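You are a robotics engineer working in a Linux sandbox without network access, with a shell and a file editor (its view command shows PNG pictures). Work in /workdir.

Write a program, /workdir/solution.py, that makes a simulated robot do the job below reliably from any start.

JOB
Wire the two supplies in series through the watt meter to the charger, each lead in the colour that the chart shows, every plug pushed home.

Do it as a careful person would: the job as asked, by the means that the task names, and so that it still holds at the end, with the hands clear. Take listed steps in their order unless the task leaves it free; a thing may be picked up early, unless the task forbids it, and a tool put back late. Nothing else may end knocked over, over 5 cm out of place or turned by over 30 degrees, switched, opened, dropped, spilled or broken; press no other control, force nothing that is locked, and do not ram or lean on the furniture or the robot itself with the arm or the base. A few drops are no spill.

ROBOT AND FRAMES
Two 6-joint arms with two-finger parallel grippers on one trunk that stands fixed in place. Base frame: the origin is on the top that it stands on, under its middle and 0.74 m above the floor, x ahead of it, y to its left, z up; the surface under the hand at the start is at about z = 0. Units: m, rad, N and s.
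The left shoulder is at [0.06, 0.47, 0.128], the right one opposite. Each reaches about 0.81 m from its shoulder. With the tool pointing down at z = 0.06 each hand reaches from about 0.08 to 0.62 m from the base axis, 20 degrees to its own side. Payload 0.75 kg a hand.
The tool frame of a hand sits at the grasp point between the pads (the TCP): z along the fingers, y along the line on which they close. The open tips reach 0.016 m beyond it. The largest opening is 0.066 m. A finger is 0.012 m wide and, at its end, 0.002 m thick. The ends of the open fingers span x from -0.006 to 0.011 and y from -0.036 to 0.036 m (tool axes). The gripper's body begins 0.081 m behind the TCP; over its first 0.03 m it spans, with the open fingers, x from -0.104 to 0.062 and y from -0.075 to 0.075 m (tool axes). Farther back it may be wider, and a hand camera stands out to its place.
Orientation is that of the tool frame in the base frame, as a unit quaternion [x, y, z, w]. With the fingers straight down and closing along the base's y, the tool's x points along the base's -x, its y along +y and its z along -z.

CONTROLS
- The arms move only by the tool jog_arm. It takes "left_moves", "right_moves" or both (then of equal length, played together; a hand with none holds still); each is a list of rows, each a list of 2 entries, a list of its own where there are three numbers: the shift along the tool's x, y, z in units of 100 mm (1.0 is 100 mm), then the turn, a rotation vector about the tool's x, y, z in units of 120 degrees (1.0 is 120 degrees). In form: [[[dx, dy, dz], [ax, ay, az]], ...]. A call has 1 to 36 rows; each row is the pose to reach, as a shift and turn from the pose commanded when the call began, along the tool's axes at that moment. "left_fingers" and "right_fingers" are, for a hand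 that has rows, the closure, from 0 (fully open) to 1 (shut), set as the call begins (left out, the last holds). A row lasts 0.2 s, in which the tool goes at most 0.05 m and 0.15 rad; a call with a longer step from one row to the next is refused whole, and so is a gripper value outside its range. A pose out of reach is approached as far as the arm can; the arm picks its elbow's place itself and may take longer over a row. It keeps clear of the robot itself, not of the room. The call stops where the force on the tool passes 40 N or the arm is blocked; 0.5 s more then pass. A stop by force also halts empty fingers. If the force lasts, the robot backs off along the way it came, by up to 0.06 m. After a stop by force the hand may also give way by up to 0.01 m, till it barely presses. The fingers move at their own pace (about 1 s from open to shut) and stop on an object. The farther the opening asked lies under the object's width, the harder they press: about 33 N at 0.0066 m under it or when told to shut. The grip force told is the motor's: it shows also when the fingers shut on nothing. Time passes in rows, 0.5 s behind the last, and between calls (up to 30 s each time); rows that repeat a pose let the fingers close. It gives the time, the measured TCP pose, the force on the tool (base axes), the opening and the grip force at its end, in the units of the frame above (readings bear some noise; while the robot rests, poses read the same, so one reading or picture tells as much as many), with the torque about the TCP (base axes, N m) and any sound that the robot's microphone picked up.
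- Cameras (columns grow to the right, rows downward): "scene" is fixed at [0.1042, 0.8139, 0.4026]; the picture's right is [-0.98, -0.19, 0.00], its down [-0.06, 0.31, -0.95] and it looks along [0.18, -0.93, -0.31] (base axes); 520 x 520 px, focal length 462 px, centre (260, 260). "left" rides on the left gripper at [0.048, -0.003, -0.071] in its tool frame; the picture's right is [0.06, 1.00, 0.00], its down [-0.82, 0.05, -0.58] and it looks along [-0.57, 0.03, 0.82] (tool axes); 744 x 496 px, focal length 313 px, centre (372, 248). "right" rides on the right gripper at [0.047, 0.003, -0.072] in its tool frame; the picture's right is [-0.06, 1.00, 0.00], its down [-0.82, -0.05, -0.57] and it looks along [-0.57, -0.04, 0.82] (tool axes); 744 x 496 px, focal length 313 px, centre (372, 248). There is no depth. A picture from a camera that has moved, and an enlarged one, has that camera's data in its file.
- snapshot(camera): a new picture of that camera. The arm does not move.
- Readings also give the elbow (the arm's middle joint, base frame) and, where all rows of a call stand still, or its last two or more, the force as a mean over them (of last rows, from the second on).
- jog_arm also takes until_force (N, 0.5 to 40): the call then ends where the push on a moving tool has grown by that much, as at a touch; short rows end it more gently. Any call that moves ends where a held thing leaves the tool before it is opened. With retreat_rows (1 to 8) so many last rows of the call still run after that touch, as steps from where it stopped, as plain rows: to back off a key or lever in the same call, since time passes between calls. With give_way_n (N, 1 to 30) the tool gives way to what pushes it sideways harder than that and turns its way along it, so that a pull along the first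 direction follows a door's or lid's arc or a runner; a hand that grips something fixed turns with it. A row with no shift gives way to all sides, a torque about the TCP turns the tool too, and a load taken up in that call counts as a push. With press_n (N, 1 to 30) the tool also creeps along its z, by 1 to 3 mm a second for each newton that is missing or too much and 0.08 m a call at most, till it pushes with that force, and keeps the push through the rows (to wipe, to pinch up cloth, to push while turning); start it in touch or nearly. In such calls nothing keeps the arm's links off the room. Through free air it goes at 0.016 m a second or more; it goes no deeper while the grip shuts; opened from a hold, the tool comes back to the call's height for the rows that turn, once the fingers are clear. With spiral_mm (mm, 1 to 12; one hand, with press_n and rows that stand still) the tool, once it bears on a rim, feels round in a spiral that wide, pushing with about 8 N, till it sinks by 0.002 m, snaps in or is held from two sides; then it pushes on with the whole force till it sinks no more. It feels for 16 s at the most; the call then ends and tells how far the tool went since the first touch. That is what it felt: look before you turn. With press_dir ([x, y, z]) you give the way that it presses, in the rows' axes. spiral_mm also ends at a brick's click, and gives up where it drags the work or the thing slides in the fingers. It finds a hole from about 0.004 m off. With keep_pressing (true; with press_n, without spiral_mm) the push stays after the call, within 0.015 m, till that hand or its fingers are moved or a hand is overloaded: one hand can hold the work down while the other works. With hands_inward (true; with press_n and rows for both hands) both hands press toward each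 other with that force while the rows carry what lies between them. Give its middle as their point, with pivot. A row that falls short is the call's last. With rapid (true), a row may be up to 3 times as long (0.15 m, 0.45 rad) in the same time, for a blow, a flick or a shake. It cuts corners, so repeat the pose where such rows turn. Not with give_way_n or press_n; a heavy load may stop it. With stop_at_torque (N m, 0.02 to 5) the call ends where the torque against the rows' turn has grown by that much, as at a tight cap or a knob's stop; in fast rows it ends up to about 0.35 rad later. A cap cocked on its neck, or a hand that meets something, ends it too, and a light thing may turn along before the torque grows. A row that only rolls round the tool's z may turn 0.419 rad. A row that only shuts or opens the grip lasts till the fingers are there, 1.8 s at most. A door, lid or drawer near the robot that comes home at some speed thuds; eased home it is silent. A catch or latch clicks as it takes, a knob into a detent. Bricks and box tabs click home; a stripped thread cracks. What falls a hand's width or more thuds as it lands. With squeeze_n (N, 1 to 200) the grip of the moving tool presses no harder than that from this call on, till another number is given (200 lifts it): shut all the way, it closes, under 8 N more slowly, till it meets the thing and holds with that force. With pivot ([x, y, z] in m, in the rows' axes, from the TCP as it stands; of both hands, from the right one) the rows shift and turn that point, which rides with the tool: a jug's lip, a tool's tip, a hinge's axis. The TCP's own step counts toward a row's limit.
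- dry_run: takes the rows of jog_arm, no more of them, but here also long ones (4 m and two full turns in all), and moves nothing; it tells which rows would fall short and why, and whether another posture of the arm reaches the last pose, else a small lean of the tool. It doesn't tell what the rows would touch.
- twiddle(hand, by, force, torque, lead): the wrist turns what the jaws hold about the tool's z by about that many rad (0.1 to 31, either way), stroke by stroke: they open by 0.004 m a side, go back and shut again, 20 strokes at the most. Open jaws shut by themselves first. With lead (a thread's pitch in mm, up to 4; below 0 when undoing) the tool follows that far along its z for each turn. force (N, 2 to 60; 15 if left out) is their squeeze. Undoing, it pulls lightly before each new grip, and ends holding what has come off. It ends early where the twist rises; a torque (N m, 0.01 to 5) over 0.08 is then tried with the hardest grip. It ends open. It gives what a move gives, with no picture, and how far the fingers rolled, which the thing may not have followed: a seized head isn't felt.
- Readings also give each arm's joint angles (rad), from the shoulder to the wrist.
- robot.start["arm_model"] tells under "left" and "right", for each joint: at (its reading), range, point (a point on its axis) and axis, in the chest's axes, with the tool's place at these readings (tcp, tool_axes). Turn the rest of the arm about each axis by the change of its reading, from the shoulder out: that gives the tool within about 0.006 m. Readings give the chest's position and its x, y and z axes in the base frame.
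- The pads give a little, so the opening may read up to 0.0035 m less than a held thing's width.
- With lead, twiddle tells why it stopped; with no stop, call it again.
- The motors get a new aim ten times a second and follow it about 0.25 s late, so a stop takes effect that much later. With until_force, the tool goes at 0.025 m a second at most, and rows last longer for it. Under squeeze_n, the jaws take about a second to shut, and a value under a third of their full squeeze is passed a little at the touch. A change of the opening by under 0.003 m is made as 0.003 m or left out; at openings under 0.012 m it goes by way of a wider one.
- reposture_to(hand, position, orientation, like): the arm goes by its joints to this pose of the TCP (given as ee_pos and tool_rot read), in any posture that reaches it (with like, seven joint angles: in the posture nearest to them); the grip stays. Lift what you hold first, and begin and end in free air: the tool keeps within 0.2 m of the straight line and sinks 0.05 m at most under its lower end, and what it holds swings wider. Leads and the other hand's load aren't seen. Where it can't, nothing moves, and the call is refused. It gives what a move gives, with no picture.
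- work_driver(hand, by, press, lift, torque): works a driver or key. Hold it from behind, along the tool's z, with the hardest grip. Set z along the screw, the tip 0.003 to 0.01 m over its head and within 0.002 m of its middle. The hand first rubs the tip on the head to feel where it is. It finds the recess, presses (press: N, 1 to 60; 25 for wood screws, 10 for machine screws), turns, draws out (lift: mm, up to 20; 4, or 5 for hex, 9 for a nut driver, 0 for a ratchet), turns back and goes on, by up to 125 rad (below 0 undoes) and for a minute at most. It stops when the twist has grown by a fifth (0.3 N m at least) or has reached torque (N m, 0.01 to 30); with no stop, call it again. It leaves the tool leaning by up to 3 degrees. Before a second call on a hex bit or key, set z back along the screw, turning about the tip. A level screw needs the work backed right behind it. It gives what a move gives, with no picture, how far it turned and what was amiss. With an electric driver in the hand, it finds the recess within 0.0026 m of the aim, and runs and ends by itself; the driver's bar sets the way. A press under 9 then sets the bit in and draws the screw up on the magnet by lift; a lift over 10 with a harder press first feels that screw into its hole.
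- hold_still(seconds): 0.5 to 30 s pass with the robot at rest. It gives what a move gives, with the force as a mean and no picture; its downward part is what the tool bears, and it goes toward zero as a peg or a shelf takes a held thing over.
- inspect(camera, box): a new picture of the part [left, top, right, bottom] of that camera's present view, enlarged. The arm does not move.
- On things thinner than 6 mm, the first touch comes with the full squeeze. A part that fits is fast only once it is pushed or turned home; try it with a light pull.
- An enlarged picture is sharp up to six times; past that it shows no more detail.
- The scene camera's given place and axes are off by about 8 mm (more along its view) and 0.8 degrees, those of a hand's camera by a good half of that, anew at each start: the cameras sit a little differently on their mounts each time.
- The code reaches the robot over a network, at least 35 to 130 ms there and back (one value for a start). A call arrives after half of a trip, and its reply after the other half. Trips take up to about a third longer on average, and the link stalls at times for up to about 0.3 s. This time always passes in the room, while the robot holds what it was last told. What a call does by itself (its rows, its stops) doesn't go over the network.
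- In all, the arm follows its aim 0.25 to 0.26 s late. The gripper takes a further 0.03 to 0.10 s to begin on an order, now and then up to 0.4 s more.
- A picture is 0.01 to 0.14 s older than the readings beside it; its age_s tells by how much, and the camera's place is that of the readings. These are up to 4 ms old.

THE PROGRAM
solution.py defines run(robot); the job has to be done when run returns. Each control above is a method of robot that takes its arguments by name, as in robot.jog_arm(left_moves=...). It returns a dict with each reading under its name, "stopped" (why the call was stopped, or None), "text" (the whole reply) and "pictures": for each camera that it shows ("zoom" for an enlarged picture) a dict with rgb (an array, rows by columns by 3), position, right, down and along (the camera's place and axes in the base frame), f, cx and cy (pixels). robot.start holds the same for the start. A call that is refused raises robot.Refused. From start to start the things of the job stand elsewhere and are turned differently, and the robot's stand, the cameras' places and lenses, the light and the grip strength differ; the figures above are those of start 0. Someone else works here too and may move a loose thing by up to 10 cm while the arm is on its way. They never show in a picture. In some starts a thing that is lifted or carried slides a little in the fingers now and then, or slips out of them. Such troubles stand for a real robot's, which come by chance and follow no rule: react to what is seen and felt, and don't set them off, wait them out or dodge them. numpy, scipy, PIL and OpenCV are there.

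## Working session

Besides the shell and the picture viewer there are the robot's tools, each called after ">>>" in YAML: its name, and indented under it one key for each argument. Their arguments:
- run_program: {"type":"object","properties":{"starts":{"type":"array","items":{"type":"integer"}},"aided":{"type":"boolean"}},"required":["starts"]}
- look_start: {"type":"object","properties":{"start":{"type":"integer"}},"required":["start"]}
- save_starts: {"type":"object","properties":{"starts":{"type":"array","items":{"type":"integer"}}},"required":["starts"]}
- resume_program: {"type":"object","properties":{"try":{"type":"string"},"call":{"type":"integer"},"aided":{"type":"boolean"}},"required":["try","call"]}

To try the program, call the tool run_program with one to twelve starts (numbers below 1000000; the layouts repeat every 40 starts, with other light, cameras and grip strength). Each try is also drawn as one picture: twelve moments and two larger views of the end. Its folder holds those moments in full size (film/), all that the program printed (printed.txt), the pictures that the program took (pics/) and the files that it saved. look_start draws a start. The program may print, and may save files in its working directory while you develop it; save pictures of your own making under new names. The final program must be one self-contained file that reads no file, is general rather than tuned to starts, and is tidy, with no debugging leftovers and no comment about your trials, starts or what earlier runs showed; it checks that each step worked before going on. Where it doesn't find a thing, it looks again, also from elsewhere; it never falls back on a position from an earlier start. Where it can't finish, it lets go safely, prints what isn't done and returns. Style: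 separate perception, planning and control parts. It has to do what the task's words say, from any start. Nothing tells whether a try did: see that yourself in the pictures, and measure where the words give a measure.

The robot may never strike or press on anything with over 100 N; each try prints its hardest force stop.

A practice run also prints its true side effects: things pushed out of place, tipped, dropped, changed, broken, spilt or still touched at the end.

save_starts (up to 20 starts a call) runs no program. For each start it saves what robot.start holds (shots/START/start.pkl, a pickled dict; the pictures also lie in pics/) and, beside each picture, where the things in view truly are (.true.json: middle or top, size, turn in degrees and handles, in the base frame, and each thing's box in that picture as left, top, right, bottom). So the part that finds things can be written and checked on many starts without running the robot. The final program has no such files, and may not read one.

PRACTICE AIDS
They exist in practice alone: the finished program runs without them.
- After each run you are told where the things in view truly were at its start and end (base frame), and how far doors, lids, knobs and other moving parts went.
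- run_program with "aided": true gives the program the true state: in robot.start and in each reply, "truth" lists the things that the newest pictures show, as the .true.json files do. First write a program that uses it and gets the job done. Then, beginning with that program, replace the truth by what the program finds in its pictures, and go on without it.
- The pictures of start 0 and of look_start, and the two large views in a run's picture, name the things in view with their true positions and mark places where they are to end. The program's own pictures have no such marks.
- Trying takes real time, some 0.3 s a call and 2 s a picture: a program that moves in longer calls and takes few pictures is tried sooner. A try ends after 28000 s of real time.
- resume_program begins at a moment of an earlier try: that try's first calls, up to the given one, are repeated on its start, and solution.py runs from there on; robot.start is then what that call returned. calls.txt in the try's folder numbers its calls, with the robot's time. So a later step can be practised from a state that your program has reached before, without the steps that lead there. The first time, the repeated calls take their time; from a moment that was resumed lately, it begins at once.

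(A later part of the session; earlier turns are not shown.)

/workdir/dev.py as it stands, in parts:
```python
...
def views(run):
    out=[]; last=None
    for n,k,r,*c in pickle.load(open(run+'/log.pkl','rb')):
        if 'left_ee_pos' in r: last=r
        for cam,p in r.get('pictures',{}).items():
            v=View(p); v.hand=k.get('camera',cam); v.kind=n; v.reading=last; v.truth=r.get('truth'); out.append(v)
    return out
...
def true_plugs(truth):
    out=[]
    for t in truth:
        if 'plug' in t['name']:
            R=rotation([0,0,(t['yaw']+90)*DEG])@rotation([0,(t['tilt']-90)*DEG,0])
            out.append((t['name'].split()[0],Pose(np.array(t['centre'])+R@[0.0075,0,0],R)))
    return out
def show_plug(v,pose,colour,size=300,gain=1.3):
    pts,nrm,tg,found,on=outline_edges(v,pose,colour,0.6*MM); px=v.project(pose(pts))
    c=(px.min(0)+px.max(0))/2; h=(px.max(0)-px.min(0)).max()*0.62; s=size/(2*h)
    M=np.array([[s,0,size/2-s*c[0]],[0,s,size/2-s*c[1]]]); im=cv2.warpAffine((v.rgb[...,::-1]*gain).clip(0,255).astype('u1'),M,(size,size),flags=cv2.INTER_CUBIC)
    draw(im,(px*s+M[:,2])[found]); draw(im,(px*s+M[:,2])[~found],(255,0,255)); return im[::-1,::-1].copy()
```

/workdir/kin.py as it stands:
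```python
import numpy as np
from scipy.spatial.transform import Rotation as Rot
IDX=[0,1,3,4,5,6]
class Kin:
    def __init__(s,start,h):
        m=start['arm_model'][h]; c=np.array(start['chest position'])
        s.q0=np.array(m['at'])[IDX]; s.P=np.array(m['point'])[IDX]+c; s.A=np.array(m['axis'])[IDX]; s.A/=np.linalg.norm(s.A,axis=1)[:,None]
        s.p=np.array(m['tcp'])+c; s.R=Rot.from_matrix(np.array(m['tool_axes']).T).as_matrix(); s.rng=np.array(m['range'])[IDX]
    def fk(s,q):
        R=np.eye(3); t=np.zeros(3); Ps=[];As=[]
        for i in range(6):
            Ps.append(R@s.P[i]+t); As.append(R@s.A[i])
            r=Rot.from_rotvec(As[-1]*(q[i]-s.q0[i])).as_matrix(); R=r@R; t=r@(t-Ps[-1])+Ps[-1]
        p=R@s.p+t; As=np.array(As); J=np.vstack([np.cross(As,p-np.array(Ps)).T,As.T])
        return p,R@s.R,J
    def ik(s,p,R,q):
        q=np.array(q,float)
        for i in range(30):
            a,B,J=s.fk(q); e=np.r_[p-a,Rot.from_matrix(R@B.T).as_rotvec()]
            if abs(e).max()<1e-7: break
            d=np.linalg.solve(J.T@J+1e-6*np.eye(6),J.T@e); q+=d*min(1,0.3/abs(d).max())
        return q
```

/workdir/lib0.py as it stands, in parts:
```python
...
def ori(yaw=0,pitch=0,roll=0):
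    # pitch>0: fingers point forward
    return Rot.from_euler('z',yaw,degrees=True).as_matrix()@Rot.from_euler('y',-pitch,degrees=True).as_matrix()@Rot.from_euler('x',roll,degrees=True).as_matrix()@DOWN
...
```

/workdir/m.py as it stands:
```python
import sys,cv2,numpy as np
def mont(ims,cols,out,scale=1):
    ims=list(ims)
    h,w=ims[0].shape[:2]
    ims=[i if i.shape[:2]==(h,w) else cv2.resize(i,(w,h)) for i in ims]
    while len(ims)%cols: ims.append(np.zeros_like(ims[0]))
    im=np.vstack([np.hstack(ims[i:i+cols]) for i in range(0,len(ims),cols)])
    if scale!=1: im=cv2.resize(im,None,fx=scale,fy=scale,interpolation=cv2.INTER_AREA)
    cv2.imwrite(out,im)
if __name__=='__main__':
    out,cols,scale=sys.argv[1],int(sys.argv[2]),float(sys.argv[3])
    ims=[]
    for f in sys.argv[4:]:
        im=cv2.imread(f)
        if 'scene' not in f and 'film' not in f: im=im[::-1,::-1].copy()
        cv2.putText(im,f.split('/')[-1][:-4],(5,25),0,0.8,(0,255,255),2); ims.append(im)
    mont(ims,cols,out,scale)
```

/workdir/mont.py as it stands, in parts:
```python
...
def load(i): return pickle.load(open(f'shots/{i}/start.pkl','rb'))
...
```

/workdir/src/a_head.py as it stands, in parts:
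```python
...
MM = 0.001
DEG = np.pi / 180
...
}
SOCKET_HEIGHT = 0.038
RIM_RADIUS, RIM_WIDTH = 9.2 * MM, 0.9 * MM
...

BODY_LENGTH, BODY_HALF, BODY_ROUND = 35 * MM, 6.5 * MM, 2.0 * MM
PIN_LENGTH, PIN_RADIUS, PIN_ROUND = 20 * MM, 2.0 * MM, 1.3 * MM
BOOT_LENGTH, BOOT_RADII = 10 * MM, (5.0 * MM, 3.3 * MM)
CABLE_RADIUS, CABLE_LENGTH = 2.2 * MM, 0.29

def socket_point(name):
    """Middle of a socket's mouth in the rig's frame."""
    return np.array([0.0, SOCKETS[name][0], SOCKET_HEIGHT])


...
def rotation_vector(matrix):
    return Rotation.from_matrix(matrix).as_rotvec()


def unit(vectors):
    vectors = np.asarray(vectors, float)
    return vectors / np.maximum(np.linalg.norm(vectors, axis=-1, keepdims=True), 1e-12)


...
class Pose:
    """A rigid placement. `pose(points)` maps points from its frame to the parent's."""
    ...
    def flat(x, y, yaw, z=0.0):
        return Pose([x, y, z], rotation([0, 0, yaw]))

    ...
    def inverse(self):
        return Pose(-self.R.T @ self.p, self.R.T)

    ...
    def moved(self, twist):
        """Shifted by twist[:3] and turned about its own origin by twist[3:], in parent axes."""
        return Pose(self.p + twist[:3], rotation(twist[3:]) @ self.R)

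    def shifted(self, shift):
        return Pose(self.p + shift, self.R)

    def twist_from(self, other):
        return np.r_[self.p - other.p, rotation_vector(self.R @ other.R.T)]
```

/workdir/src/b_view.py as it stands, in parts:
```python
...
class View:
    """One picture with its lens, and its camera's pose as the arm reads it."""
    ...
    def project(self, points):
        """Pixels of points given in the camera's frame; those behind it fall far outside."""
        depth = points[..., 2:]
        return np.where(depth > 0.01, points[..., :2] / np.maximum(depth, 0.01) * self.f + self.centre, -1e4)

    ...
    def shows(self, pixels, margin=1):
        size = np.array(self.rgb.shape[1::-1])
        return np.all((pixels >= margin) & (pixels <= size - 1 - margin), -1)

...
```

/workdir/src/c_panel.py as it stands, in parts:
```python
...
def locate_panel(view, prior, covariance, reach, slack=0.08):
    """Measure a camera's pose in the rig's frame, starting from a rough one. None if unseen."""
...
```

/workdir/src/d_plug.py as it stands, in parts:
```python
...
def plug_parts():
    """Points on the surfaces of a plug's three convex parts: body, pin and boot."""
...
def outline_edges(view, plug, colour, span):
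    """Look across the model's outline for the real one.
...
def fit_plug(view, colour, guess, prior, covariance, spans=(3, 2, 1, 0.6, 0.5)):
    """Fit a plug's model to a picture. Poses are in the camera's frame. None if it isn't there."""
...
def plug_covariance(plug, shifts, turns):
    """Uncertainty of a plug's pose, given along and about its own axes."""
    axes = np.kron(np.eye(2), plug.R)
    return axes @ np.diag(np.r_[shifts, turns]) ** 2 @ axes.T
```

View /workdir/tmp/a.png

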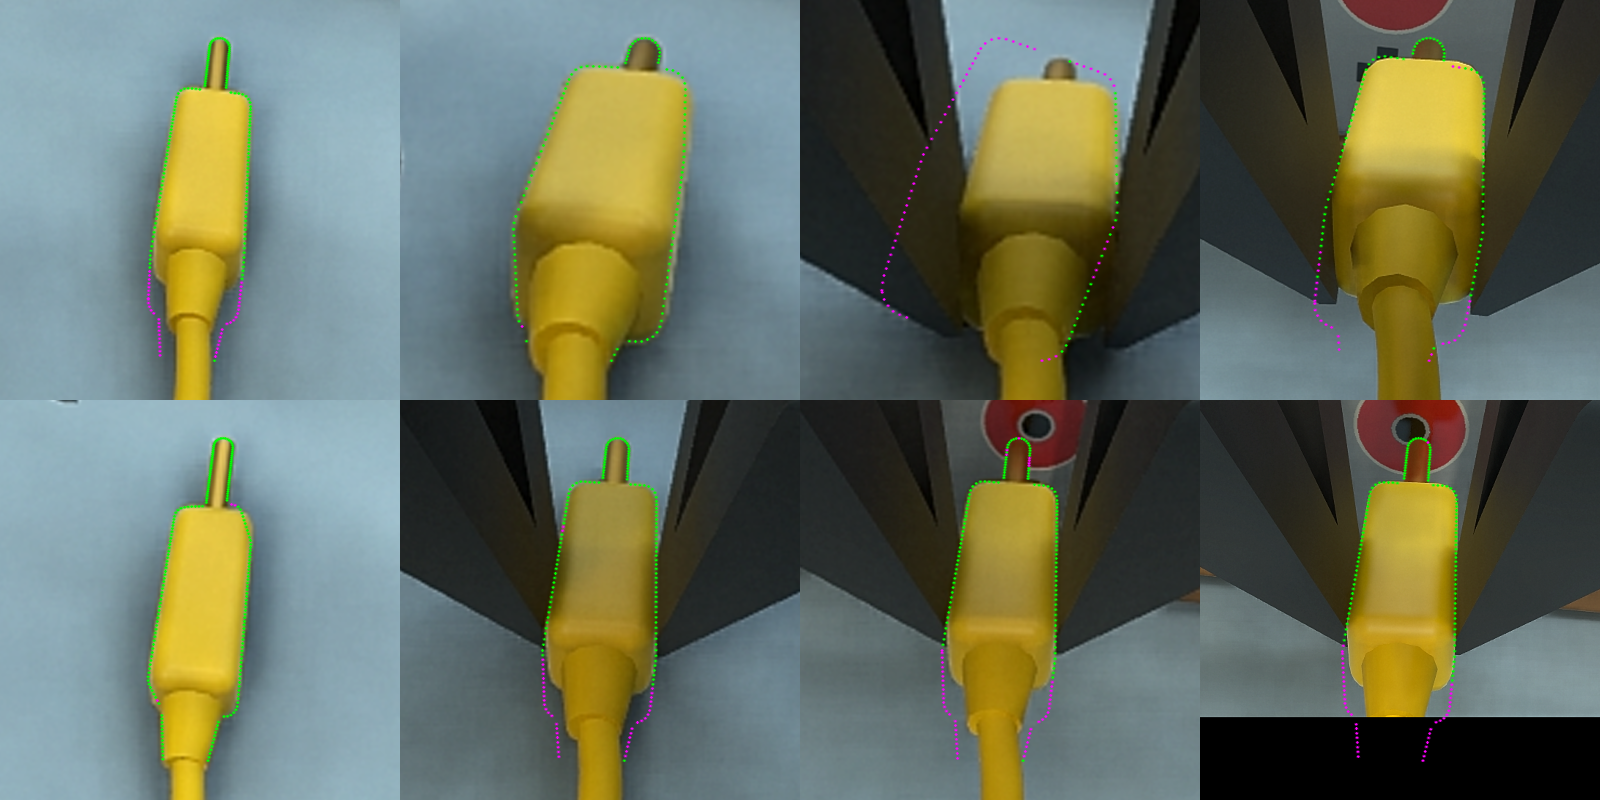

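```bash
cd /workdir; cat > t3.py <<'EOF'
import dev
from dev import *
def setshape(x):
    dev.BODY_LENGTH,dev.BODY_HALF,dev.BODY_ROUND,dev.PIN_LENGTH,dev.PIN_RADIUS,dev.PIN_ROUND=x[:6]*MM
    dev.BOOT_LENGTH=(55-x[0]-x[3])*MM; dev.BOOT_RADII=(x[6]*MM,x[7]*MM); dev.PLUG_PARTS=dev.plug_parts()
x=np.array([30.4,6.1,1.8,16.4,1.9,1.2,4.5,3.0]); setshape(x)
rig=Pose.flat(0.467-0.085,0.022,0); cov=np.diag([.006]*3+[1*DEG]*3)**2
obs=[]
for v in views('runs/005_start0')+views('runs/006_start0')[0:10]:
    off=np.r_[0.001,-.002,-.007,-2.5*DEG,1.3*DEG,2.0*DEG] if v.hand=='left' else np.r_[0.002,-.005,-.006,-1.2*DEG,1.4*DEG,.3*DEG]
    pr=(rig.inverse@v.read).moved(off); f=locate_panel(v,pr,cov,0.02,0.1)
    cam=rig@(f.camera if f else pr)
    for col,P in true_plugs(v.truth):
        g=cam.inverse@P@Pose([0.0036,0,0])
        if v.f/g.p[2]<2200 or not v.shows(v.project(g(np.array([[.02,0,0],[-.04,0,0]]))),10).all(): continue
        fx=fit_plug(v,col,g,g,plug_covariance(g,[.006]*3,[4*DEG]*3),(4,3,3,2,1,.6,.5))
        if fx and fx.body>0.6 and fx.pin>0.6: obs.append([v,col,fx.pose,g,cam,P])
print(len(obs))
def dist(v,pose,tg,on):
    out=np.zeros(len(tg)); H={k:cv2.convexHull(v.project(pose(p)).astype('f4')) for k,p in dev.PLUG_PARTS.items()}
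    return np.array([max(cv2.pointPolygonTest(h,(float(a),float(b)),True) for h in H.values()) for a,b in tg])
for it in range(5):
    A=np.zeros((8,8)); B=np.zeros(8)
    for o in obs:
        v,col,pose,g=o[:4]; setshape(x)
        o[2]=pose=fit_plug(v,col,pose,g,plug_covariance(g,[.02]*3,[3*DEG]*3),(1,.6,.5)).pose
        pts,nrm,tg,found,on=outline_edges(v,pose,col,0.8*MM); tg=tg[found]
        r=dist(v,pose,tg,on); Jp=np.column_stack([(dist(v,pose.moved(d),tg,on)-r)/d.max() for d in np.diag([2e-5]*3+[1e-3]*3)])
        Js=[]
        for d in np.eye(8)*0.03: setshape(x+d); Js.append((dist(v,pose,tg,on)-r)/0.03)
        Js=np.array(Js).T; w=1/(1+(r/0.8)**2)**2
        Hpp=Jp.T@(Jp*w[:,None])+np.linalg.inv(plug_covariance(g,[.02]*3,[2*DEG]*3)); Hps=Jp.T@(Js*w[:,None])
        A+=Js.T@(Js*w[:,None])-Hps.T@np.linalg.solve(Hpp,Hps); B+=Js.T@(w*r)-Hps.T@np.linalg.solve(Hpp,Jp.T@(w*r)+np.linalg.inv(plug_covariance(g,[.02]*3,[2*DEG]*3))@pose.twist_from(g))
    x=x-np.linalg.solve(A+np.eye(8),B); print(x)
setshape(x); ims=[]
for v,col,pose,g,cam,P in obs:
    c=Pose([x[3]*MM-0.0275-0.0075+0.015-0.0075,0,0])
    cen=pose([x[3]*MM-0.0275,0,0]); tc=cam.inverse(P([-0.0075,0,0]))
    print(v.hand[0],col,v.f,'ratio %.3f'%(np.linalg.norm(cen)/np.linalg.norm(tc)),(cam(cen)-cam(tc))*1000,(cam@pose).twist_from(P)[3:]/DEG)
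    ims.append(show_plug(v,pose,col,300))
mont(ims[::max(1,len(ims)//12)][-12:],6,'tmp/a.png')
EOF
python3 t3.py
```

```text
23
[29.84  6.27  2.53 16.58  1.9   0.97  4.46  2.85]
[29.78  6.37  2.87 16.73  1.91  0.96  4.48  2.83]
[29.74  6.4   2.97 16.75  1.91  0.85  4.47  2.83]
[29.77  6.41  3.01 16.76  1.91  0.79  4.47  2.83]
[29.85  6.43  3.03 16.81  1.92  0.77  4.49  2.87]
l yellow 775.2 ratio 1.008 [ 0.67 -1.76 -3.14] [ 0.35  0.77 -0.04]
r red 775.2 ratio 1.017 [ 1.65  0.04 -4.4 ] [-2.41  0.18 -0.03]
r red 775.2 ratio 1.014 [ 0.7   0.53 -3.69] [ 0.73  0.72 -0.3 ]
r red 775.2 ratio 1.011 [ 0.3   0.35 -3.56] [ 2.71 -0.19 -0.55]
r red 775.2 ratio 1.018 [ 1.46  0.52 -4.15] [ 1.33  0.03 -0.22]
l yellow 312.6 ratio 1.028 [ 1.87 -0.39 -3.81] [0.65 0.7  0.29]
l yellow 312.6 ratio 1.019 [ 0.52 -0.87 -3.4 ] [-0.33  0.88 -0.9 ]
l yellow 312.6 ratio 1.038 [ 2.23 -0.18 -4.64] [ 0.59 -0.01  0.23]
l yellow 312.6 ratio 1.024 [ 0.83 -0.81 -4.23] [ 0.27  0.32 -0.66]
l yellow 312.6 ratio 1.042 [ 2.67  0.15 -4.77] [ 0.66 -0.16  0.25]
l yellow 312.6 ratio 1.047 [ 3.18  0.45 -4.95] [ 0.72 -0.02  0.18]
l yellow 312.6 ratio 1.015 [ 0.23 -1.3  -3.83] [-1.09  0.14 -1.12]
l yellow 312.6 ratio 1.022 [ 0.73 -0.95 -3.92] [-0.34  0.27 -0.6 ]
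r yellow 969.0 ratio 0.997 [ 1.51 -2.22 -3.32] [-2.91 -0.2  -1.27]
r yellow 969.0 ratio 1.005 [ 1.17 -1.72 -3.57] [ 5.65 -1.09  1.24]
l yellow 312.6 ratio 1.042 [ 2.19 -0.34 -4.74] [-0.93 -0.41  0.25]
l yellow 312.6 ratio 1.046 [ 2.37 -0.62 -4.68] [-0.35 -0.44  0.44]
l yellow 312.6 ratio 1.040 [ 2.13 -0.13 -3.61] [-2.35 -0.99 -0.11]
l yellow 312.6 ratio 1.044 [ 2.05 -0.27 -3.93] [-2.2  -0.17  0.15]
l yellow 312.6 ratio 1.033 [ 1.31 -0.35 -3.17] [-2.64 -1.42 -0.01]
l yellow 312.6 ratio 1.038 [ 1.65 -0.44 -3.46] [-2.77 -1.21 -0.13]
l yellow 312.6 ratio 1.042 [ 1.94 -0.38 -3.77] [-2.3  -1.41 -0.06]
l yellow 312.6 ratio 1.044 [ 2.05 -0.6  -3.86] [-2.54 -1.44 -0.21]
```

View /workdir/tmp/a.png

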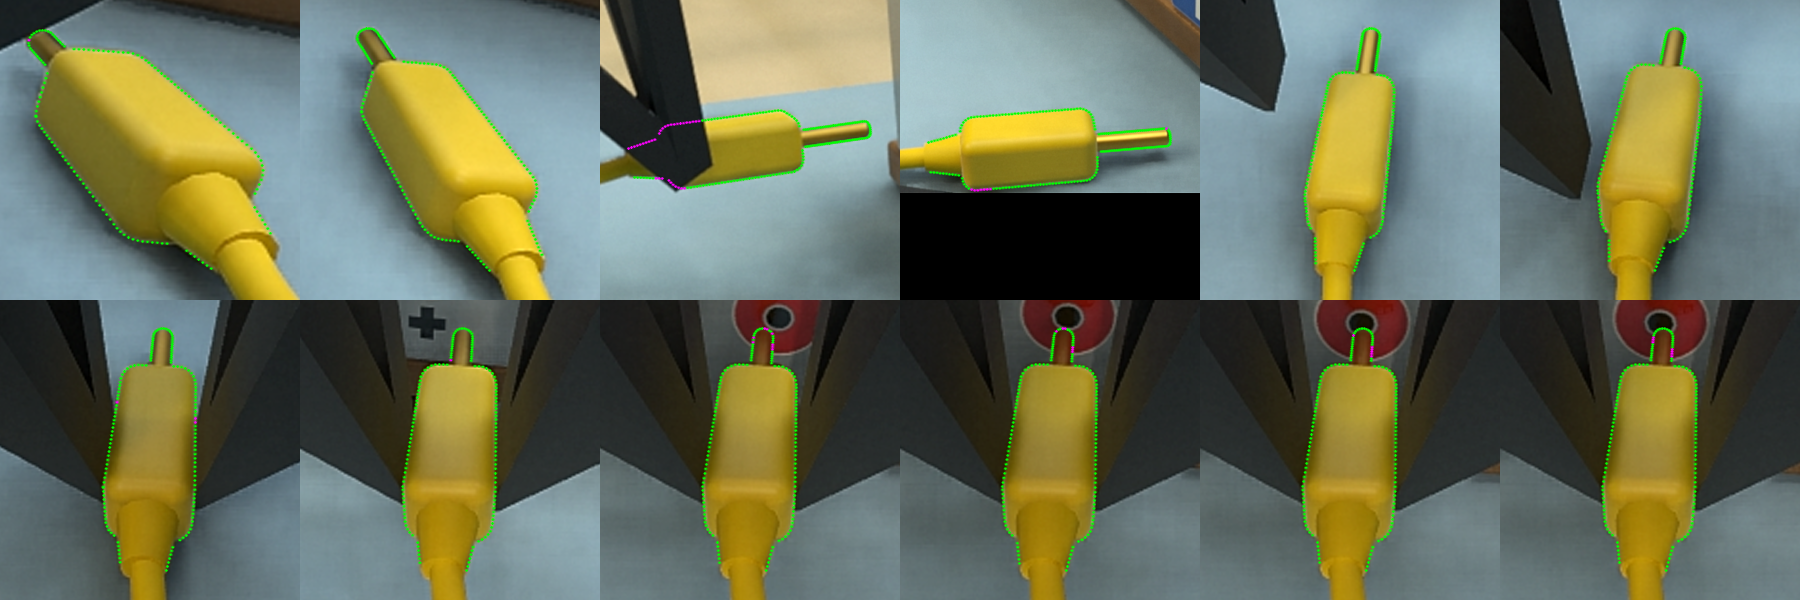

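```bash
cd /workdir; python3 - <<'EOF'
s=open('src/a_head.py').read()
s=s.replace("= 35 * MM, 6.5 * MM, 2.0 * MM","= 30 * MM, 6.45 * MM, 3.0 * MM").replace("= 20 * MM, 2.0 * MM, 1.3 * MM","= 16.9 * MM, 1.92 * MM, 0.8 * MM").replace("10 * MM, (5.0 * MM, 3.3 * MM)","8.2 * MM, (4.5 * MM, 2.9 * MM)").replace("SOCKET_HEIGHT = 0.038","SOCKET_HEIGHT = 0.042").replace("CABLE_RADIUS, CABLE_LENGTH = 2.2","CABLE_RADIUS, CABLE_LENGTH = 2.1")
open('src/a_head.py','w').write(s)
s=open('dev.py').read().replace("R@[0.0075,0,0]","R@[0.0106,0,0]"); open('dev.py','w').write(s)
EOF
cat > an2.py <<'EOF'
from dev import *
from kin import Kin,IDX
st=pickle.load(open('shots/0/start.pkl','rb')); K=Kin(st,'left')
rig=Pose.flat(0.467-0.086,0.022,0); cov=np.diag([.006]*3+[1*DEG]*3)**2
L=pickle.load(open('runs/006_start0/log.pkl','rb'))
for i,(n,k,r,c) in enumerate(L):
    if n!='jog_arm' or not 15<r['time_s']<25: continue
    P=Pose(r['left_ee_pos'],Rotation.from_quat(r['left_tool_rot']).as_matrix()); q=np.array(r['left_joint angles'])[IDX]
    q2=K.ik(P.p,P.R,q); qc=K.ik(*c['left'],q); p,R,J=K.fk(q2)
    tau=J.T@np.r_[1,0,0,np.cross([0.035,0,-0.014],[1,0,0])]
    v=View(list(L[i+1][2]['pictures'].values())[0]); pr=(rig.inverse@v.read).moved(np.r_[0,-.002,-.005,-2.6*DEG,.5*DEG,2.2*DEG]); f=locate_panel(v,pr,cov,0.02)
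    d=f.camera.twist_from(rig.inverse@v.read)
    print(r['left_wrist_force'],(qc-q2)*1000,'flex',d[:3]*1000,d[3:]/DEG,(q2-q)*1000)
print(tau*1000)
EOF
python3 an2.py
```

```text
[-2.4, 1.6, 2.5] [ 3.43  4.18  6.62 -9.32 -6.31  8.7 ] flex [ 0.78 -2.33 -4.71] [-2.61  0.56  2.55] [-0.68 -0.79  1.26  2.18  1.1   0.22]
[-5.1, 3.3, 1.9] [-5.9   7.45 -5.29 -5.04  0.38 -2.93] flex [-0.38 -2.01 -4.28] [-2.74  0.41  2.31] [ 0.11 -1.94  2.25 -1.31 -3.59  1.05]
[-8.7, 4.1, 0.8] [-12.92   9.35 -11.19  -8.19  -2.16  -3.91] flex [-0.91 -1.96 -4.61] [-2.63  0.11  2.41] [-1.27 -0.69  1.07 -0.36  0.1  -0.62]
[-11.0, 4.7, 2.1] [-21.86  10.   -14.25 -11.14  -9.44  -8.37] flex [-0.8  -2.03 -4.48] [-2.67  0.28  2.4 ] [-0.56 -0.13 -0.08 -0.61  0.65  0.31]
[-16.3, 7.1, 2.3] [-28.56   8.15 -15.62 -18.98 -18.16  -7.32] flex [-0.6  -1.59 -4.54] [-2.67  0.29  2.36] [-1.97 -0.03 -0.05  2.03  1.78 -4.13]
[-20.2, 6.8, 2.8] [-37.04   9.23 -21.04 -21.5  -20.2   -6.27] flex [-0.82 -1.38 -4.6 ] [-2.7   0.29  2.33] [ 0.56  0.19  0.87  0.35 -1.63 -1.44]
[-23.1, 8.5, 3.4] [-44.72   9.34 -24.33 -25.95 -25.34 -10.88] flex [-0.76 -1.36 -4.56] [-2.74  0.38  2.26] [ 0.43 -0.58 -0.47  0.6   0.18  2.05]
[-27.1, 8.9, 5.8] [-52.76  10.29 -29.71 -30.12 -28.86 -12.24] flex [-0.55 -1.34 -4.33] [-2.72  0.43  2.28] [ 0.8  -2.13  2.14 -1.45 -1.49  0.41]
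[-29.9, 9.9, 4.2] [-59.16   9.49 -35.21 -32.47 -31.67 -11.36] flex [-0.36 -1.71 -4.47] [-2.59  0.4   2.42] [-0.35  0.1   0.73 -1.31 -0.74 -0.34]
[-33.0, 10.5, 4.4] [-64.91   9.31 -39.48 -36.86 -35.13 -12.39] flex [-0.45 -1.43 -4.38] [-2.58  0.56  2.37] [-0.01 -1.23  1.96 -1.15 -2.2  -0.05]
[-34.6, 12.5, 4.1] [-70.43   8.42 -44.22 -41.14 -39.99 -11.19] flex [-0.48 -1.6  -4.36] [-2.59  0.52  2.44] [ 0.23 -0.82  1.5  -0.1  -2.13  0.13]
[-233.6   -75.72 -284.75 -116.17 -134.06    0.21]
```

```bash
cd /workdir
cat > src/m_arm.py <<'EOF'

# ======================================================================================
# Control: one arm
# ======================================================================================

JOINTS = [0, 1, 3, 4, 5, 6]
JOINT_STIFFNESS = np.array([105.0, 265.0, 225.0, 92.0, 92.0, 10.0])
JOINT_FRICTION = np.array([7.0, 10.0, 7.0, 4.0, 3.5, 6.0]) * 1e-3
FULL_OPENING = 0.066


class Chain:
    """Kinematics of one arm, from the model that the robot tells."""

    def __init__(self, model, chest):
        self.home = np.array(model["at"])[JOINTS]
        self.limits = np.array(model["range"])[JOINTS]
        self.points = chest(np.array(model["point"])[JOINTS])
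        self.axes = unit(np.array(model["axis"])[JOINTS]) @ chest.R.T
        self.tool = chest @ Pose(model["tcp"], Rotation.from_matrix(np.array(model["tool_axes"]).T).as_matrix())

    def links(self, angles):
        """The tool's pose, and each joint's place and axis."""
        carried, points, axes = Pose(), [], []
        for point, axis, turn in zip(self.points, self.axes, Rotation.from_rotvec(
                self.axes * (angles - self.home)[:, None]).as_matrix()):
            points.append(carried(point))
            axes.append(carried.R @ axis)
            carried = carried @ Pose(point - turn @ point, turn)
        return carried @ self.tool, np.array(points), np.array(axes)

    def forward(self, angles):
        return self.links(angles)[0]

    def jacobian(self, angles, at):
        """Twist of a frame at the point `at`, riding on the tool, for each joint's turn."""
        _, points, axes = self.links(angles)
        return np.vstack([np.cross(axes, at - points).T, axes.T])

    def inverse(self, pose, near):
        """Joint angles for a pose, reached smoothly from `near`. None if there are none."""
        angles = np.array(near, float)
        for _ in range(40):
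            tool, points, axes = self.links(angles)
            miss = pose.twist_from(tool)
            if np.abs(miss).max() < 1e-6:
                return angles
            jacobian = np.vstack([np.cross(axes, tool.p - points).T, axes.T])
            step = np.linalg.solve(jacobian.T @ jacobian + 1e-6 * np.eye(6), jacobian.T @ miss)
            angles += step * min(1.0, 0.35 / np.abs(step).max())
        return None


class Arm:
    """Moves one arm. Poses are those that its motors read.

    Each joint trails its command by a droop plus a friction band. Both are learnt as the arm
    moves, and short moves command them on top.
    """

    def __init__(self, robot, side):
        self.robot, self.side, self.reading = robot, side, robot.start
        chest = Pose(robot.start["chest position"], np.array(robot.start["chest axes"]).T)
        self.chain = Chain(robot.start["arm_model"][side], chest)
        self.command = self.pose
        self.lag = np.column_stack([np.zeros(6), JOINT_FRICTION])
        self.lag_covariance = np.array([np.diag([4e-3, 0.35 * band]) ** 2 for band in JOINT_FRICTION])

    def told(self, name):
        return self.reading[f"{self.side}_{name}"]

    @property
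    def pose(self):
        return Pose(self.told("ee_pos"), Rotation.from_quat(self.told("tool_rot")).as_matrix())

    @property
    def angles(self):
        counted = np.array(self.told("joint angles"))[JOINTS]
        exact = self.chain.inverse(self.pose, counted)
        return counted if exact is None else exact

    @property
    def opening(self):
        return self.told("opening")

    def jog(self, poses, opening=None, **options):
        """Play commanded poses as rows. False if the robot stopped short of the last."""
        for first in range(0, len(poses), 36):
            batch = poses[first:first + 36]
            steps = [self.command.inverse @ pose for pose in batch]
            options[f"{self.side}_moves"] = [
                [(step.p / 0.1).tolist(), (rotation_vector(step.R) / (120 * DEG)).tolist()] for step in steps]
            if opening is not None:
                options[f"{self.side}_fingers"] = float(np.clip(1 - opening / FULL_OPENING, 0, 1))
            self.reading = self.robot.jog_arm(**options)
            if self.reading["stopped"]:
                self.command = self.pose
                return False
            self.command = batch[-1]
        return True

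    def line(self, start, end, speed):
        """Rows from one pose to another, at `speed` metres a row."""
        twist = end.twist_from(start)
        count = int(max(1, np.ceil(np.linalg.norm(twist[:3]) / speed), np.ceil(np.linalg.norm(twist[3:]) / 0.13)))
        return [start.moved(twist * k / count) for k in range(1, count + 1)]

    def rest(self, seconds=0.5):
        self.reading = self.robot.hold_still(seconds=seconds)

    def grip(self, opening):
        self.jog([self.command] * 3, opening)

    def move(self, pose, via=(), speed=0.03, opening=None):
        """Go to a pose along straight lines, making up for the joints' lag at the end."""
        before = angles = self.angles
        rows, last = [], self.command
        for corner in [*via, pose]:
            rows += self.line(last, corner, speed)
            last = corner
        ways = np.zeros(6)
        for row in (rows[:-1] + [pose]):
            after = self.chain.inverse(row, angles)
            if after is None:
                return self.jog(rows, opening)
            ways = np.where(np.abs(after - angles) > 1.5e-3, np.sign(after - angles), ways)
            angles = after
        droop, band = self.lag.T
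        pushed = angles + droop + band * ways
        rows[-1:] = self.line(rows[-2] if len(rows) > 1 else self.command, self.chain.forward(pushed), 0.045)
        if not self.jog(rows + [rows[-1]] * 2 + [self.chain.forward(angles + droop)], opening):
            return False
        self.learn_lag(pushed - self.angles, ways, self.angles - before)
        return True

    def learn_lag(self, lags, ways, travel):
        """One Kalman step for each joint's droop and friction band."""
        for joint, (lag, covariance) in enumerate(zip(self.lag, self.lag_covariance)):
            covariance += np.diag([0.006, 0.001]) ** 2 * min(np.abs(travel).max(), 0.5) + np.eye(2) * 2e-4 ** 2
            if ways[joint]:
                row = np.array([1.0, ways[joint]])
                gain = covariance @ row / (row @ covariance @ row + 1.5e-3 ** 2)
                lag += gain * np.clip(lags[joint] - row @ lag, -0.008, 0.008)
                covariance -= np.outer(gain, row @ covariance)
            lag[1] = np.clip(lag[1], 0.0, 3 * JOINT_FRICTION[joint])

    def pressing(self, pose, force, at):
        """Joint commands that hold the tool at `pose` while it exerts `force` at the point `at`."""
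        angles = self.chain.inverse(pose, self.angles)
        return angles + self.lag[:, 0] + self.chain.jacobian(angles, at)[:3].T @ force / JOINT_STIFFNESS

EOF
cat > rec.py <<'EOF'
import pickle,time
class Rec:
    """dev only: records the calls"""
    def __init__(s,robot): s._r=robot; s.start=robot.start; s.Refused=robot.Refused; s.log=[('start',{},robot.start)]; s.keep=True
    def __getattr__(s,n):
        def f(**k):
            r=getattr(s._r,n)(**k); s.log.append((n,k,r)); return r
        return f
    def save(s): pickle.dump(s.log,open('log.pkl','wb'))
EOF
cat > solution.py <<'EOF'
import sys; sys.path.insert(0,'/workdir')
from dev import *
from rec import Rec
from lib0 import ori
def run(robot):
    robot=Rec(robot)
    try: go(robot)
    finally: robot.save()
def go(robot):
    R_=Arm(robot,'right'); R_.move(Pose([0.25,-0.3,0.22],ori()))
    a=Arm(robot,'left')
    def mv(P,**k):
        a.move(P,**k); print('   move err',a.pose.twist_from(P)*1000,'lag',a.lag[:,0]*1000,a.lag[:,1]*1000)
    R=ori(23,15); c=np.array([0.279,0.147,0]); d=np.array([np.cos(np.radians(25)),np.sin(np.radians(25)),0])
    p=c-d*0.003
    mv(Pose(p+[0,0,0.08],R),opening=0.036); mv(Pose(p+[0,0,0.04],R)); mv(Pose(p+[0,0,0.021],R)); a.grip(0)
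    mv(Pose(p+[0,0,0.055],R))
    R=ori(-2,15); mv(Pose([0.335,0.243,0.056],R))
    rig=Pose.flat(0.467-0.086,0.022,0); cov=np.diag([.004]*3+[.5*DEG]*3)**2
    S=socket_point('supply 1 +'); st={'plug':None}
    def look():
        r=robot.inspect(camera='left',box=[222,150,522,350]); v=View(r['pictures']['zoom'])
        pr=(rig.inverse@v.read).moved(np.r_[0,-.002,-.0045,-2.65*DEG,.4*DEG,2.35*DEG]); f=locate_panel(v,pr,cov,0.015)
        cam=f.camera
        col,P=min(true_plugs(r['truth']),key=lambda x:np.linalg.norm(x[1].p-a.pose.p))
        g=st['plug'] or (rig@cam).inverse@P
        fx=fit_plug(v,col,g,g,plug_covariance(g,[.003]*3,[2*DEG]*3)); st['plug']=fx.pose
        W=cam@fx.pose; e=W(PIN_TIP)-S
        print('tip',e*1000,'ang',rotation_vector(W.R)/DEG,'true tip',(rig.inverse(P(PIN_TIP))-S)*1000,'incam',fx.pose(PIN_TIP)*1000,'F',a.told('wrist_force'),[l for l in a.reading['text'].split('\n') if not l.startswith(('left','right','chest','time'))])
        return e
    for off in [(0,0),(1,0),(-1,0),(0,1),(0,-1),(2,0),(-2,0),(0,2),(0,-2),(0,0)]:
        print('== offset',off)
        goal=np.r_[-0.004,np.array(off)*MM]
        for i in range(4):
            e=look()
            if abs(goal-e)[1:].max()<0.0004 and abs(goal-e)[0]<0.002: break
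            mv(a.pose.shifted(goal-e))
        base=a.pose.shifted([-e[0],0,0])
        mv(base.shifted([0.002,0,0]),speed=0.002); e=look()
        for F in (3,6):
            a.jog([a.chain.forward(a.pressing(base.shifted([0.004,0,0]),np.array([F,0,0]),base.p+[0.035,0,-0.013]))]*2); e=look()
        if off==(0,0):
            for F in (8,10,12,14,16,18,20,22,24):
                dep=a.pose.p[0]-base.p[0]
                a.jog([a.chain.forward(a.pressing(base.shifted([dep+0.002,0,0]),np.array([F,0,0]),base.p+[0.035,0,-0.013]))]*2); e=look()
            for F in (0,-4,-8,-12,-16,-20,-24,-24,-24):
                dep=a.pose.p[0]-base.p[0]
                if dep<0.001: break
                a.jog([a.chain.forward(a.pressing(base.shifted([dep-0.002,0,0]),np.array([F,0,0]),base.p+[0.035,0,-0.013]))]*2); e=look()
        mv(base.shifted([-0.008,0,0]))
EOF
```

```text
(no output)
```

>>> run_program:
  starts: [0]
  aided: true

```text
start 0: the program ran to its end; ended at 150 s after 200 calls; force stops 0; side effects: pw yellow0 a is still touched; picture: runs/008_start0/film.png
truly, at the start (base frame, m): yellow lead middle [0.201, 0.079, 0.004]; yellow banana plug middle [0.279, 0.15, 0.007], turned -65.0 degrees; yellow banana plug middle [0.306, 0.095, 0.007], turned -64.0 degrees; black lead middle [0.111, 0.238, 0.003]; black banana plug middle [0.213, 0.269, 0.007], turned -90.0 degrees; black banana plug middle [0.213, 0.207, 0.007], turned -90.0 degrees; red lead middle [0.22, -0.107, 0.003]; red banana plug middle [0.324, -0.084, 0.007], turned -94.0 degrees; red banana plug middle [0.32, -0.146, 0.007], turned -94.0 degrees; black lead middle [0.191, 0.023, 0.004]; black banana plug middle [0.298, 0.028, 0.007], turned -103.0 degrees; black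 banana plug middle [0.282, -0.032, 0.007], turned -104.0 degrees; red lead middle [0.15, -0.267, 0.003]; red banana plug middle [0.242, -0.215, 0.007], turned -77.0 degrees; red banana plug middle [0.256, -0.275, 0.007], turned -77.0 degrees; charging rig middle [0.467, 0.022, 0.043], turned -90.0 degrees
truly, at the end (base frame, m): yellow lead middle [0.246, 0.171, 0.017]; yellow banana plug middle [0.343, 0.243, 0.043], turned -89.0 degrees; yellow banana plug middle [0.335, 0.065, 0.007], turned -122.0 degrees; black lead middle [0.111, 0.238, 0.003]; black banana plug middle [0.213, 0.269, 0.007], turned -90.0 degrees; black banana plug middle [0.213, 0.207, 0.007], turned -90.0 degrees; red lead middle [0.22, -0.107, 0.003]; red banana plug middle [0.324, -0.084, 0.007], turned -94.0 degrees; red banana plug middle [0.32, -0.146, 0.007], turned -94.0 degrees; black lead middle [0.215, 0.084, 0.004]; black banana plug middle [0.31, 0.057, 0.007], turned -132.0 degrees; black banana plug middle [0.273, -0.021, 0.007], turned -138.0 degrees; red lead middle [0.15, -0.267, 0.003]; red banana plug middle [0.242, -0.215, 0.007], turned -77.0 degrees; red banana plug middle [0.256, -0.275, 0.007], turned -77.0 degrees; charging rig middle [0.468, 0.023, 0.043], turned -90.0 degrees
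 0.98  3.96] incam [ -0.55  12.41 120.25] F [-0.2, 0.9, -0.2] []
   move err [-1.77  1.21 -0.87  7.45  4.23  4.98] lag [ 0.52  3.16 -4.58 -4.98  1.05 -0.37] [4.02 8.6  7.97 0.   2.78 0.5 ]
tip [-5.47  1.35 -1.  ] ang [-3.24  1.54  1.37] true tip [-7.55  2.46  2.44] incam [ -0.53  12.76 120.6 ] F [-2.6, 1.6, -1.9] []
   move err [-0.17 -0.15  0.6  -3.73 -2.24 -2.5 ] lag [ 0.52  4.86 -5.46 -4.98  2.36  0.59] [4.02 9.04 8.32 0.   3.4  0.13]
tip [-4.37 -0.18  0.59] ang [-3.27  2.36  1.48] true tip [-6.55  0.46  4.44] incam [ -0.52  12.43 120.28] F [-1.8, 1.3, -1.6] []
   move err [ 0.13 -0.78  0.69 -1.98  0.01 -0.26] lag [ 0.52  4.97 -5.46 -4.98  2.07  0.59] [4.02 9.07 8.32 0.   3.54 0.13]
   move err [-1.57 -1.6  -1.5  -1.93  6.22 -0.32] lag [-0.97  3.54 -5.33 -7.95  2.07  0.86] [4.45 8.82 8.29 0.   3.54 0.06]
tip [ 0.68 -2.42 -0.84] ang [-3.17  2.69  1.48] true tip [-1.55 -1.54  2.44] incam [ -0.46  12.41 120.23] F [-1.8, 0.9, -1.4] []
tip [ 0.63 -2.41 -0.76] ang [-3.02  2.69  1.11] true tip [-1.54 -2.02  2.44] incam [ -0.46  12.42 120.19] F [-5.5, -0.5, -0.6] []
tip [ 0.62 -2.41 -0.76] ang [-3.04  2.73  1.13] true tip [-1.54 -2.02  2.44] incam [ -0.46  12.41 120.19] F [-12.2, 3.0, -0.6] []
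tip [ 0.61 -2.4  -0.75] ang [-3.1   2.72  1.51] true tip [-1.55 -1.54  2.44] incam [ -0.45  12.41 120.2 ] F [-8.7, -0.1, 0.2] []
tip [ 0.69 -2.42 -0.79] ang [-3.18  2.79  1.49] true tip [-1.55 -1.54  2.44] incam [ -0.47  12.4  120.24] F [-11.6, 0.5, -0.7] []
tip [ 0.6  -2.41 -0.66] ang [-3.2   2.63  1.68] true tip [-1.55 -1.54  2.44] incam [ -0.46  12.41 120.19] F [-12.4, 1.9, -1.6] []
tip [ 0.71 -2.43 -0.75] ang [-3.13  2.76  1.48] true tip [-1.55 -1.54  2.44] incam [ -0.38  12.39 120.17] F [-15.7, 1.9, 0.6] []
tip [ 0.73 -2.46 -0.75] ang [-3.19  2.74  1.48] true tip [-1.55 -1.54  2.44] incam [ -0.39  12.4  120.18] F [-18.4, 2.8, 0.9] []
tip [ 0.69 -2.48 -0.71] ang [-3.18  2.74  1.49] true tip [-0.55 -1.54  2.44] incam [ -0.38  12.39 120.17] F [-17.5, 2.6, -2.6] []
tip [ 0.66 -2.47 -0.7 ] ang [-3.17  2.79  1.71] true tip [-0.55 -1.54  2.44] incam [ -0.37  12.38 120.17] F [-16.8, -1.4, -0.1] []
tip [ 0.67 -2.49 -0.7 ] ang [-3.19  2.82  1.51] true tip [-0.55 -1.54  2.44] incam [ -0.36  12.37 120.15] F [-22.0, 3.5, -2.3] []
tip [ 0.67 -2.51 -0.7 ] ang [-3.21  2.87  1.51] true tip [-0.55 -1.54  2.44] incam [ -0.37  12.35 120.15] F [-22.2, 2.8, -4.3] []
   move err [-0.77 -0.5  -1.2   4.48 -2.05 -3.42] lag [-3.45  2.29 -6.18 -4.38  2.93 -2.33] [3.81 9.27 8.05 0.59 3.73 0.  ]
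```

```bash
cd /workdir; sed 's/  */ /g; s/\[ /[/g; s/ \]/]/g' runs/008_start0/printed.txt | cut -c1-230 | head -42
```

```text
 move err [-1.08 -1.13 -2.1 2.99 -1.48 -5.16] lag [-4.07 -3.7 -0.55 3.11 3.09 -2.13] [6.22 8.61 6.89 3.77 3.32 5.69]
 move err [3.02 1.17 1.2 3.05 0.29 7.2] lag [0.22 -4.46 3.8 2.86 -2.36 -0.16] [3.31 8.51 7.27 3.78 3.56 5.83]
 move err [0.42 -0.83 0.6 -3.42 -5.08 2.19] lag [-0.58 -3.99 4.11 5.67 -0.98 -4.63] [2.92 8.54 7.29 3.65 3.5 5.59]
 move err [-0.78 -0.53 -0.9 2.99 -1.48 -5.16] lag [-2.76 -5.31 3.97 7.51 -0.61 -4.88] [3.6 9.62 7.39 4.63 3.68 5.75]
 move err [1.9 -0.7 0.3 -9.87 5.33 3.35] lag [4.1 -7.56 8.62 0.73 1.68 1.86] [3.26 9.79 7.97 4.2 3.45 5.28]
== offset (0, 0)
tip [-7.84 -4.22 -0.55] ang [-1.88 -1.57 -0.13] true tip [-10.5 -3.5 -0.48] incam [-0.87 14.59 119.21] F [4.3, -3.6, -0.7] []
 move err [-2.84 -2.52 0.25 -5.41 2.04 -4.75] lag [-0.14 -5.88 8.62 -2.52 2.68 1.79] [3.5 9.66 7.97 3.98 3.36 5.28]
tip [-6.32 -2.78 0.27] ang [-2.68 -2.27 -0.29] true tip [-8.5 -2.5 0.52] incam [-0.86 14.86 119.27] F [1.9, -4.5, -0.4] []
 move err [-1.52 -0.38 -0.63 -1.92 4. -0.29] lag [-0.84 -5.88 8.62 -4.81 2.98 2.53] [3.55 9.66 7.97 3.81 3.33 5.22]
tip [-5.89 -0.47 -0.88] ang [-2.51 -1.28 -0.23] true tip [-8.5 0.5 0.] incam [-0.83 14.59 119.11] F [3.0, -4.3, -0.2] []
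 move err [-1.69 -0.17 -0.88 0.28 1.96 -2.01] lag [-1.89 -5.88 6.32 -5.12 3.74 2.23] [3.65 9.66 9.17 3.78 3.89 5.25]
tip [-5.83 -0.17 -1.02] ang [-2.36 -0.88 -0.24] true tip [-7.5 0.5 0.] incam [-0.77 14.45 119.12] F [2.2, -2.8, 1.0] []
 move err [-2.03 0.33 -1.12 1.74 -0.01 2.23] lag [-3.23 -5.88 4.13 -3.87 4.42 -0.04] [3.81 9.66 10.24 3.94 4.34 5.55]
 move err [-1.03 0.8 0.3 -1.95 2.02 -0.27] lag [-2.67 -3.58 2.51 -5.64 4.52 1.68] [3.76 11.04 10.65 3.77 4.37 5.39]
tip [0.51 1.3 -0.68] ang [-2.69 -0.09 -0.32] true tip [-1.5 1.5 0.] incam [-0.79 14.33 118.99] F [-0.1, -0.9, -1.6] []
tip [1.36 1.55 -0.39] ang [-2.68 -0.55 -0.25] true tip [-0.5 2.5 0.] incam [-0.8 14.39 119.02] F [-5.3, 1.4, -0.6] []
tip [1.37 1.03 -0.21] ang [-2.75 0.07 -0.27] true tip [-0.5 1.5 0.] incam [-0.79 14.11 118.97] F [-6.2, 2.2, -2.0] []
tip [1.59 0.47 -0.05] ang [-2.81 0.68 -0.31] true tip [-0.5 1.5 1.] incam [-0.75 13.96 118.98] F [-9.9, 2.7, -3.5] []
tip [1.43 0.36 -0.01] ang [-2.82 0.93 -0.09] true tip [0.5 0.5 1.] incam [-0.74 13.89 118.99] F [-11.0, 4.3, -1.0] []
tip [1.53 0.32 -0.14] ang [-2.8 1.12 -0.06] true tip [0.5 0.5 1.] incam [-0.72 13.85 119.] F [-10.0, 0.2, -0.3] []
tip [1.6 0.28 -0.22] ang [-2.79 1.13 0.19] true tip [0.5 0.5 1.] incam [-0.72 13.83 119.01] F [-11.7, 1.6, -0.4] []
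tip [1.75 0.25 -0.25] ang [-2.86 0.92 0.13] true tip [0.5 0.5 1.] incam [-0.73 13.9 119.01] F [-16.3, 3.5, -2.2] []
tip [2.02 0.22 -0.28] ang [-2.97 0.56 0.08] true tip [0.5 0.5 1.] incam [-0.72 14.04 119.] F [-14.9, 1.1, -1.6] []
tip [2.13 0.18 -0.36] ang [-2.86 0.52 -0.09] true tip [0.5 0.5 0.] incam [-0.7 14.03 118.98] F [-17.2, -0.6, -2.6] []
tip [2.25 0.13 -0.67] ang [-2.8 1.05 -0.08] true tip [0.5 0.5 0.] incam [-0.61 13.8 119.05] F [-15.2, -1.1, -2.2] []
tip [8.74 -0.1 -0.06] ang [-4.92 1.65 -1.1] true tip [7.43 0.5 3.92] incam [-0.92 12.19 121.13] F [-17.1, 1.6, -6.2] []
tip [8.53 -0.08 -0.03] ang [-4.56 1.95 -1.01] true tip [7.43 0.5 3.92] incam [-0.92 12.11 120.99] F [3.4, -0.6, -4.0] []
tip [8.46 -0.08 -0.07] ang [-4.32 2.15 -1.02] true tip [7.43 0.5 3.92] incam [-0.92 12.05 120.97] F [8.6, -1.4, -6.1] []
tip [3.28 -0.06 -0.86] ang [-2.78 3.19 -0.43] true tip [1.46 0.5 2.44] incam [-0.71 12.34 120.21] F [2.9, 0.5, 3.5] []
tip [-10.52 -1.65 -7.18] ang [-1.75 4.19 -0.7] true tip [-12.57 -0.98 -2.08] incam [-0.61 12.76 120.01] F [2.1, -1.6, 0.2] []
 move err [-2.23 1.8 0.4 -0.03 -1.98 0.02] lag [-2.67 -0.03 -1.2 -4.18 5.61 -0.24] [3.76 9.45 8.83 2.81 4. 4.07]
== offset (1, 0)
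tip [-10.5 2.14 -2.56] ang [-3.03 1.65 -0.29] true tip [-12.52 2.5 -0.04] incam [-0.68 13.02 120.41] F [-2.0, 1.6, 0.5] []
 move err [-1.5 1.24 -1.06 3.57 5.93 4.41] lag [-2.7 -0.07 -2.38 -4.87 3.86 -1.31] [3.76 9.43 9.27 2.52 3.45 4.53]
tip [-5.98 2.41 -1.21] ang [-2.65 2.84 0.08] true tip [-7.54 2.5 2.44] incam [-0.66 12.74 120.03] F [-1.3, -0.3, -2.5] []
 move err [0.12 -0.29 -0.61 -2.02 -1.96 -0.23] lag [-2.7 -0.28 -3.04 -4.54 5.64 -1.83] [3.76 9.35 9.46 2.63 3.92 4.71]
tip [-4.03 0.75 -0.61] ang [-2.88 2.74 0.12] true tip [-5.54 1.5 3.44] incam [-0.68 12.75 120.06] F [-2.3, 2.1, -0.6] []
 move err [0.17 0.25 -0.41 3.97 -0.06 0.49] lag [-2.7 -1. -3.04 -4.54 5.02 -1.83] [3.76 9.79 9.46 2.63 3.76 4.71]
tip [-3.74 1.23 -0.41] ang [-2.7 2.67 0.05] true tip [-5.54 1.5 3.44] incam [-0.67 12.76 120.07] F [1.5, -0.6, -1.8] []
 move err [0.36 0.23 -0.41 0. 0. 0.] lag [-2.7 -1. -3.04 -4.54 5.35 -1.83] [3.76 9.79 9.46 2.63 3.86 4.71]
 move err [-0.64 -1.1 0.6 -4. -1.92 -0.48] lag [-4.05 -0.19 -3.52 -4.94 6.3 -2.64] [3.92 10.12 9.58 2.53 3.37 4.92]
```

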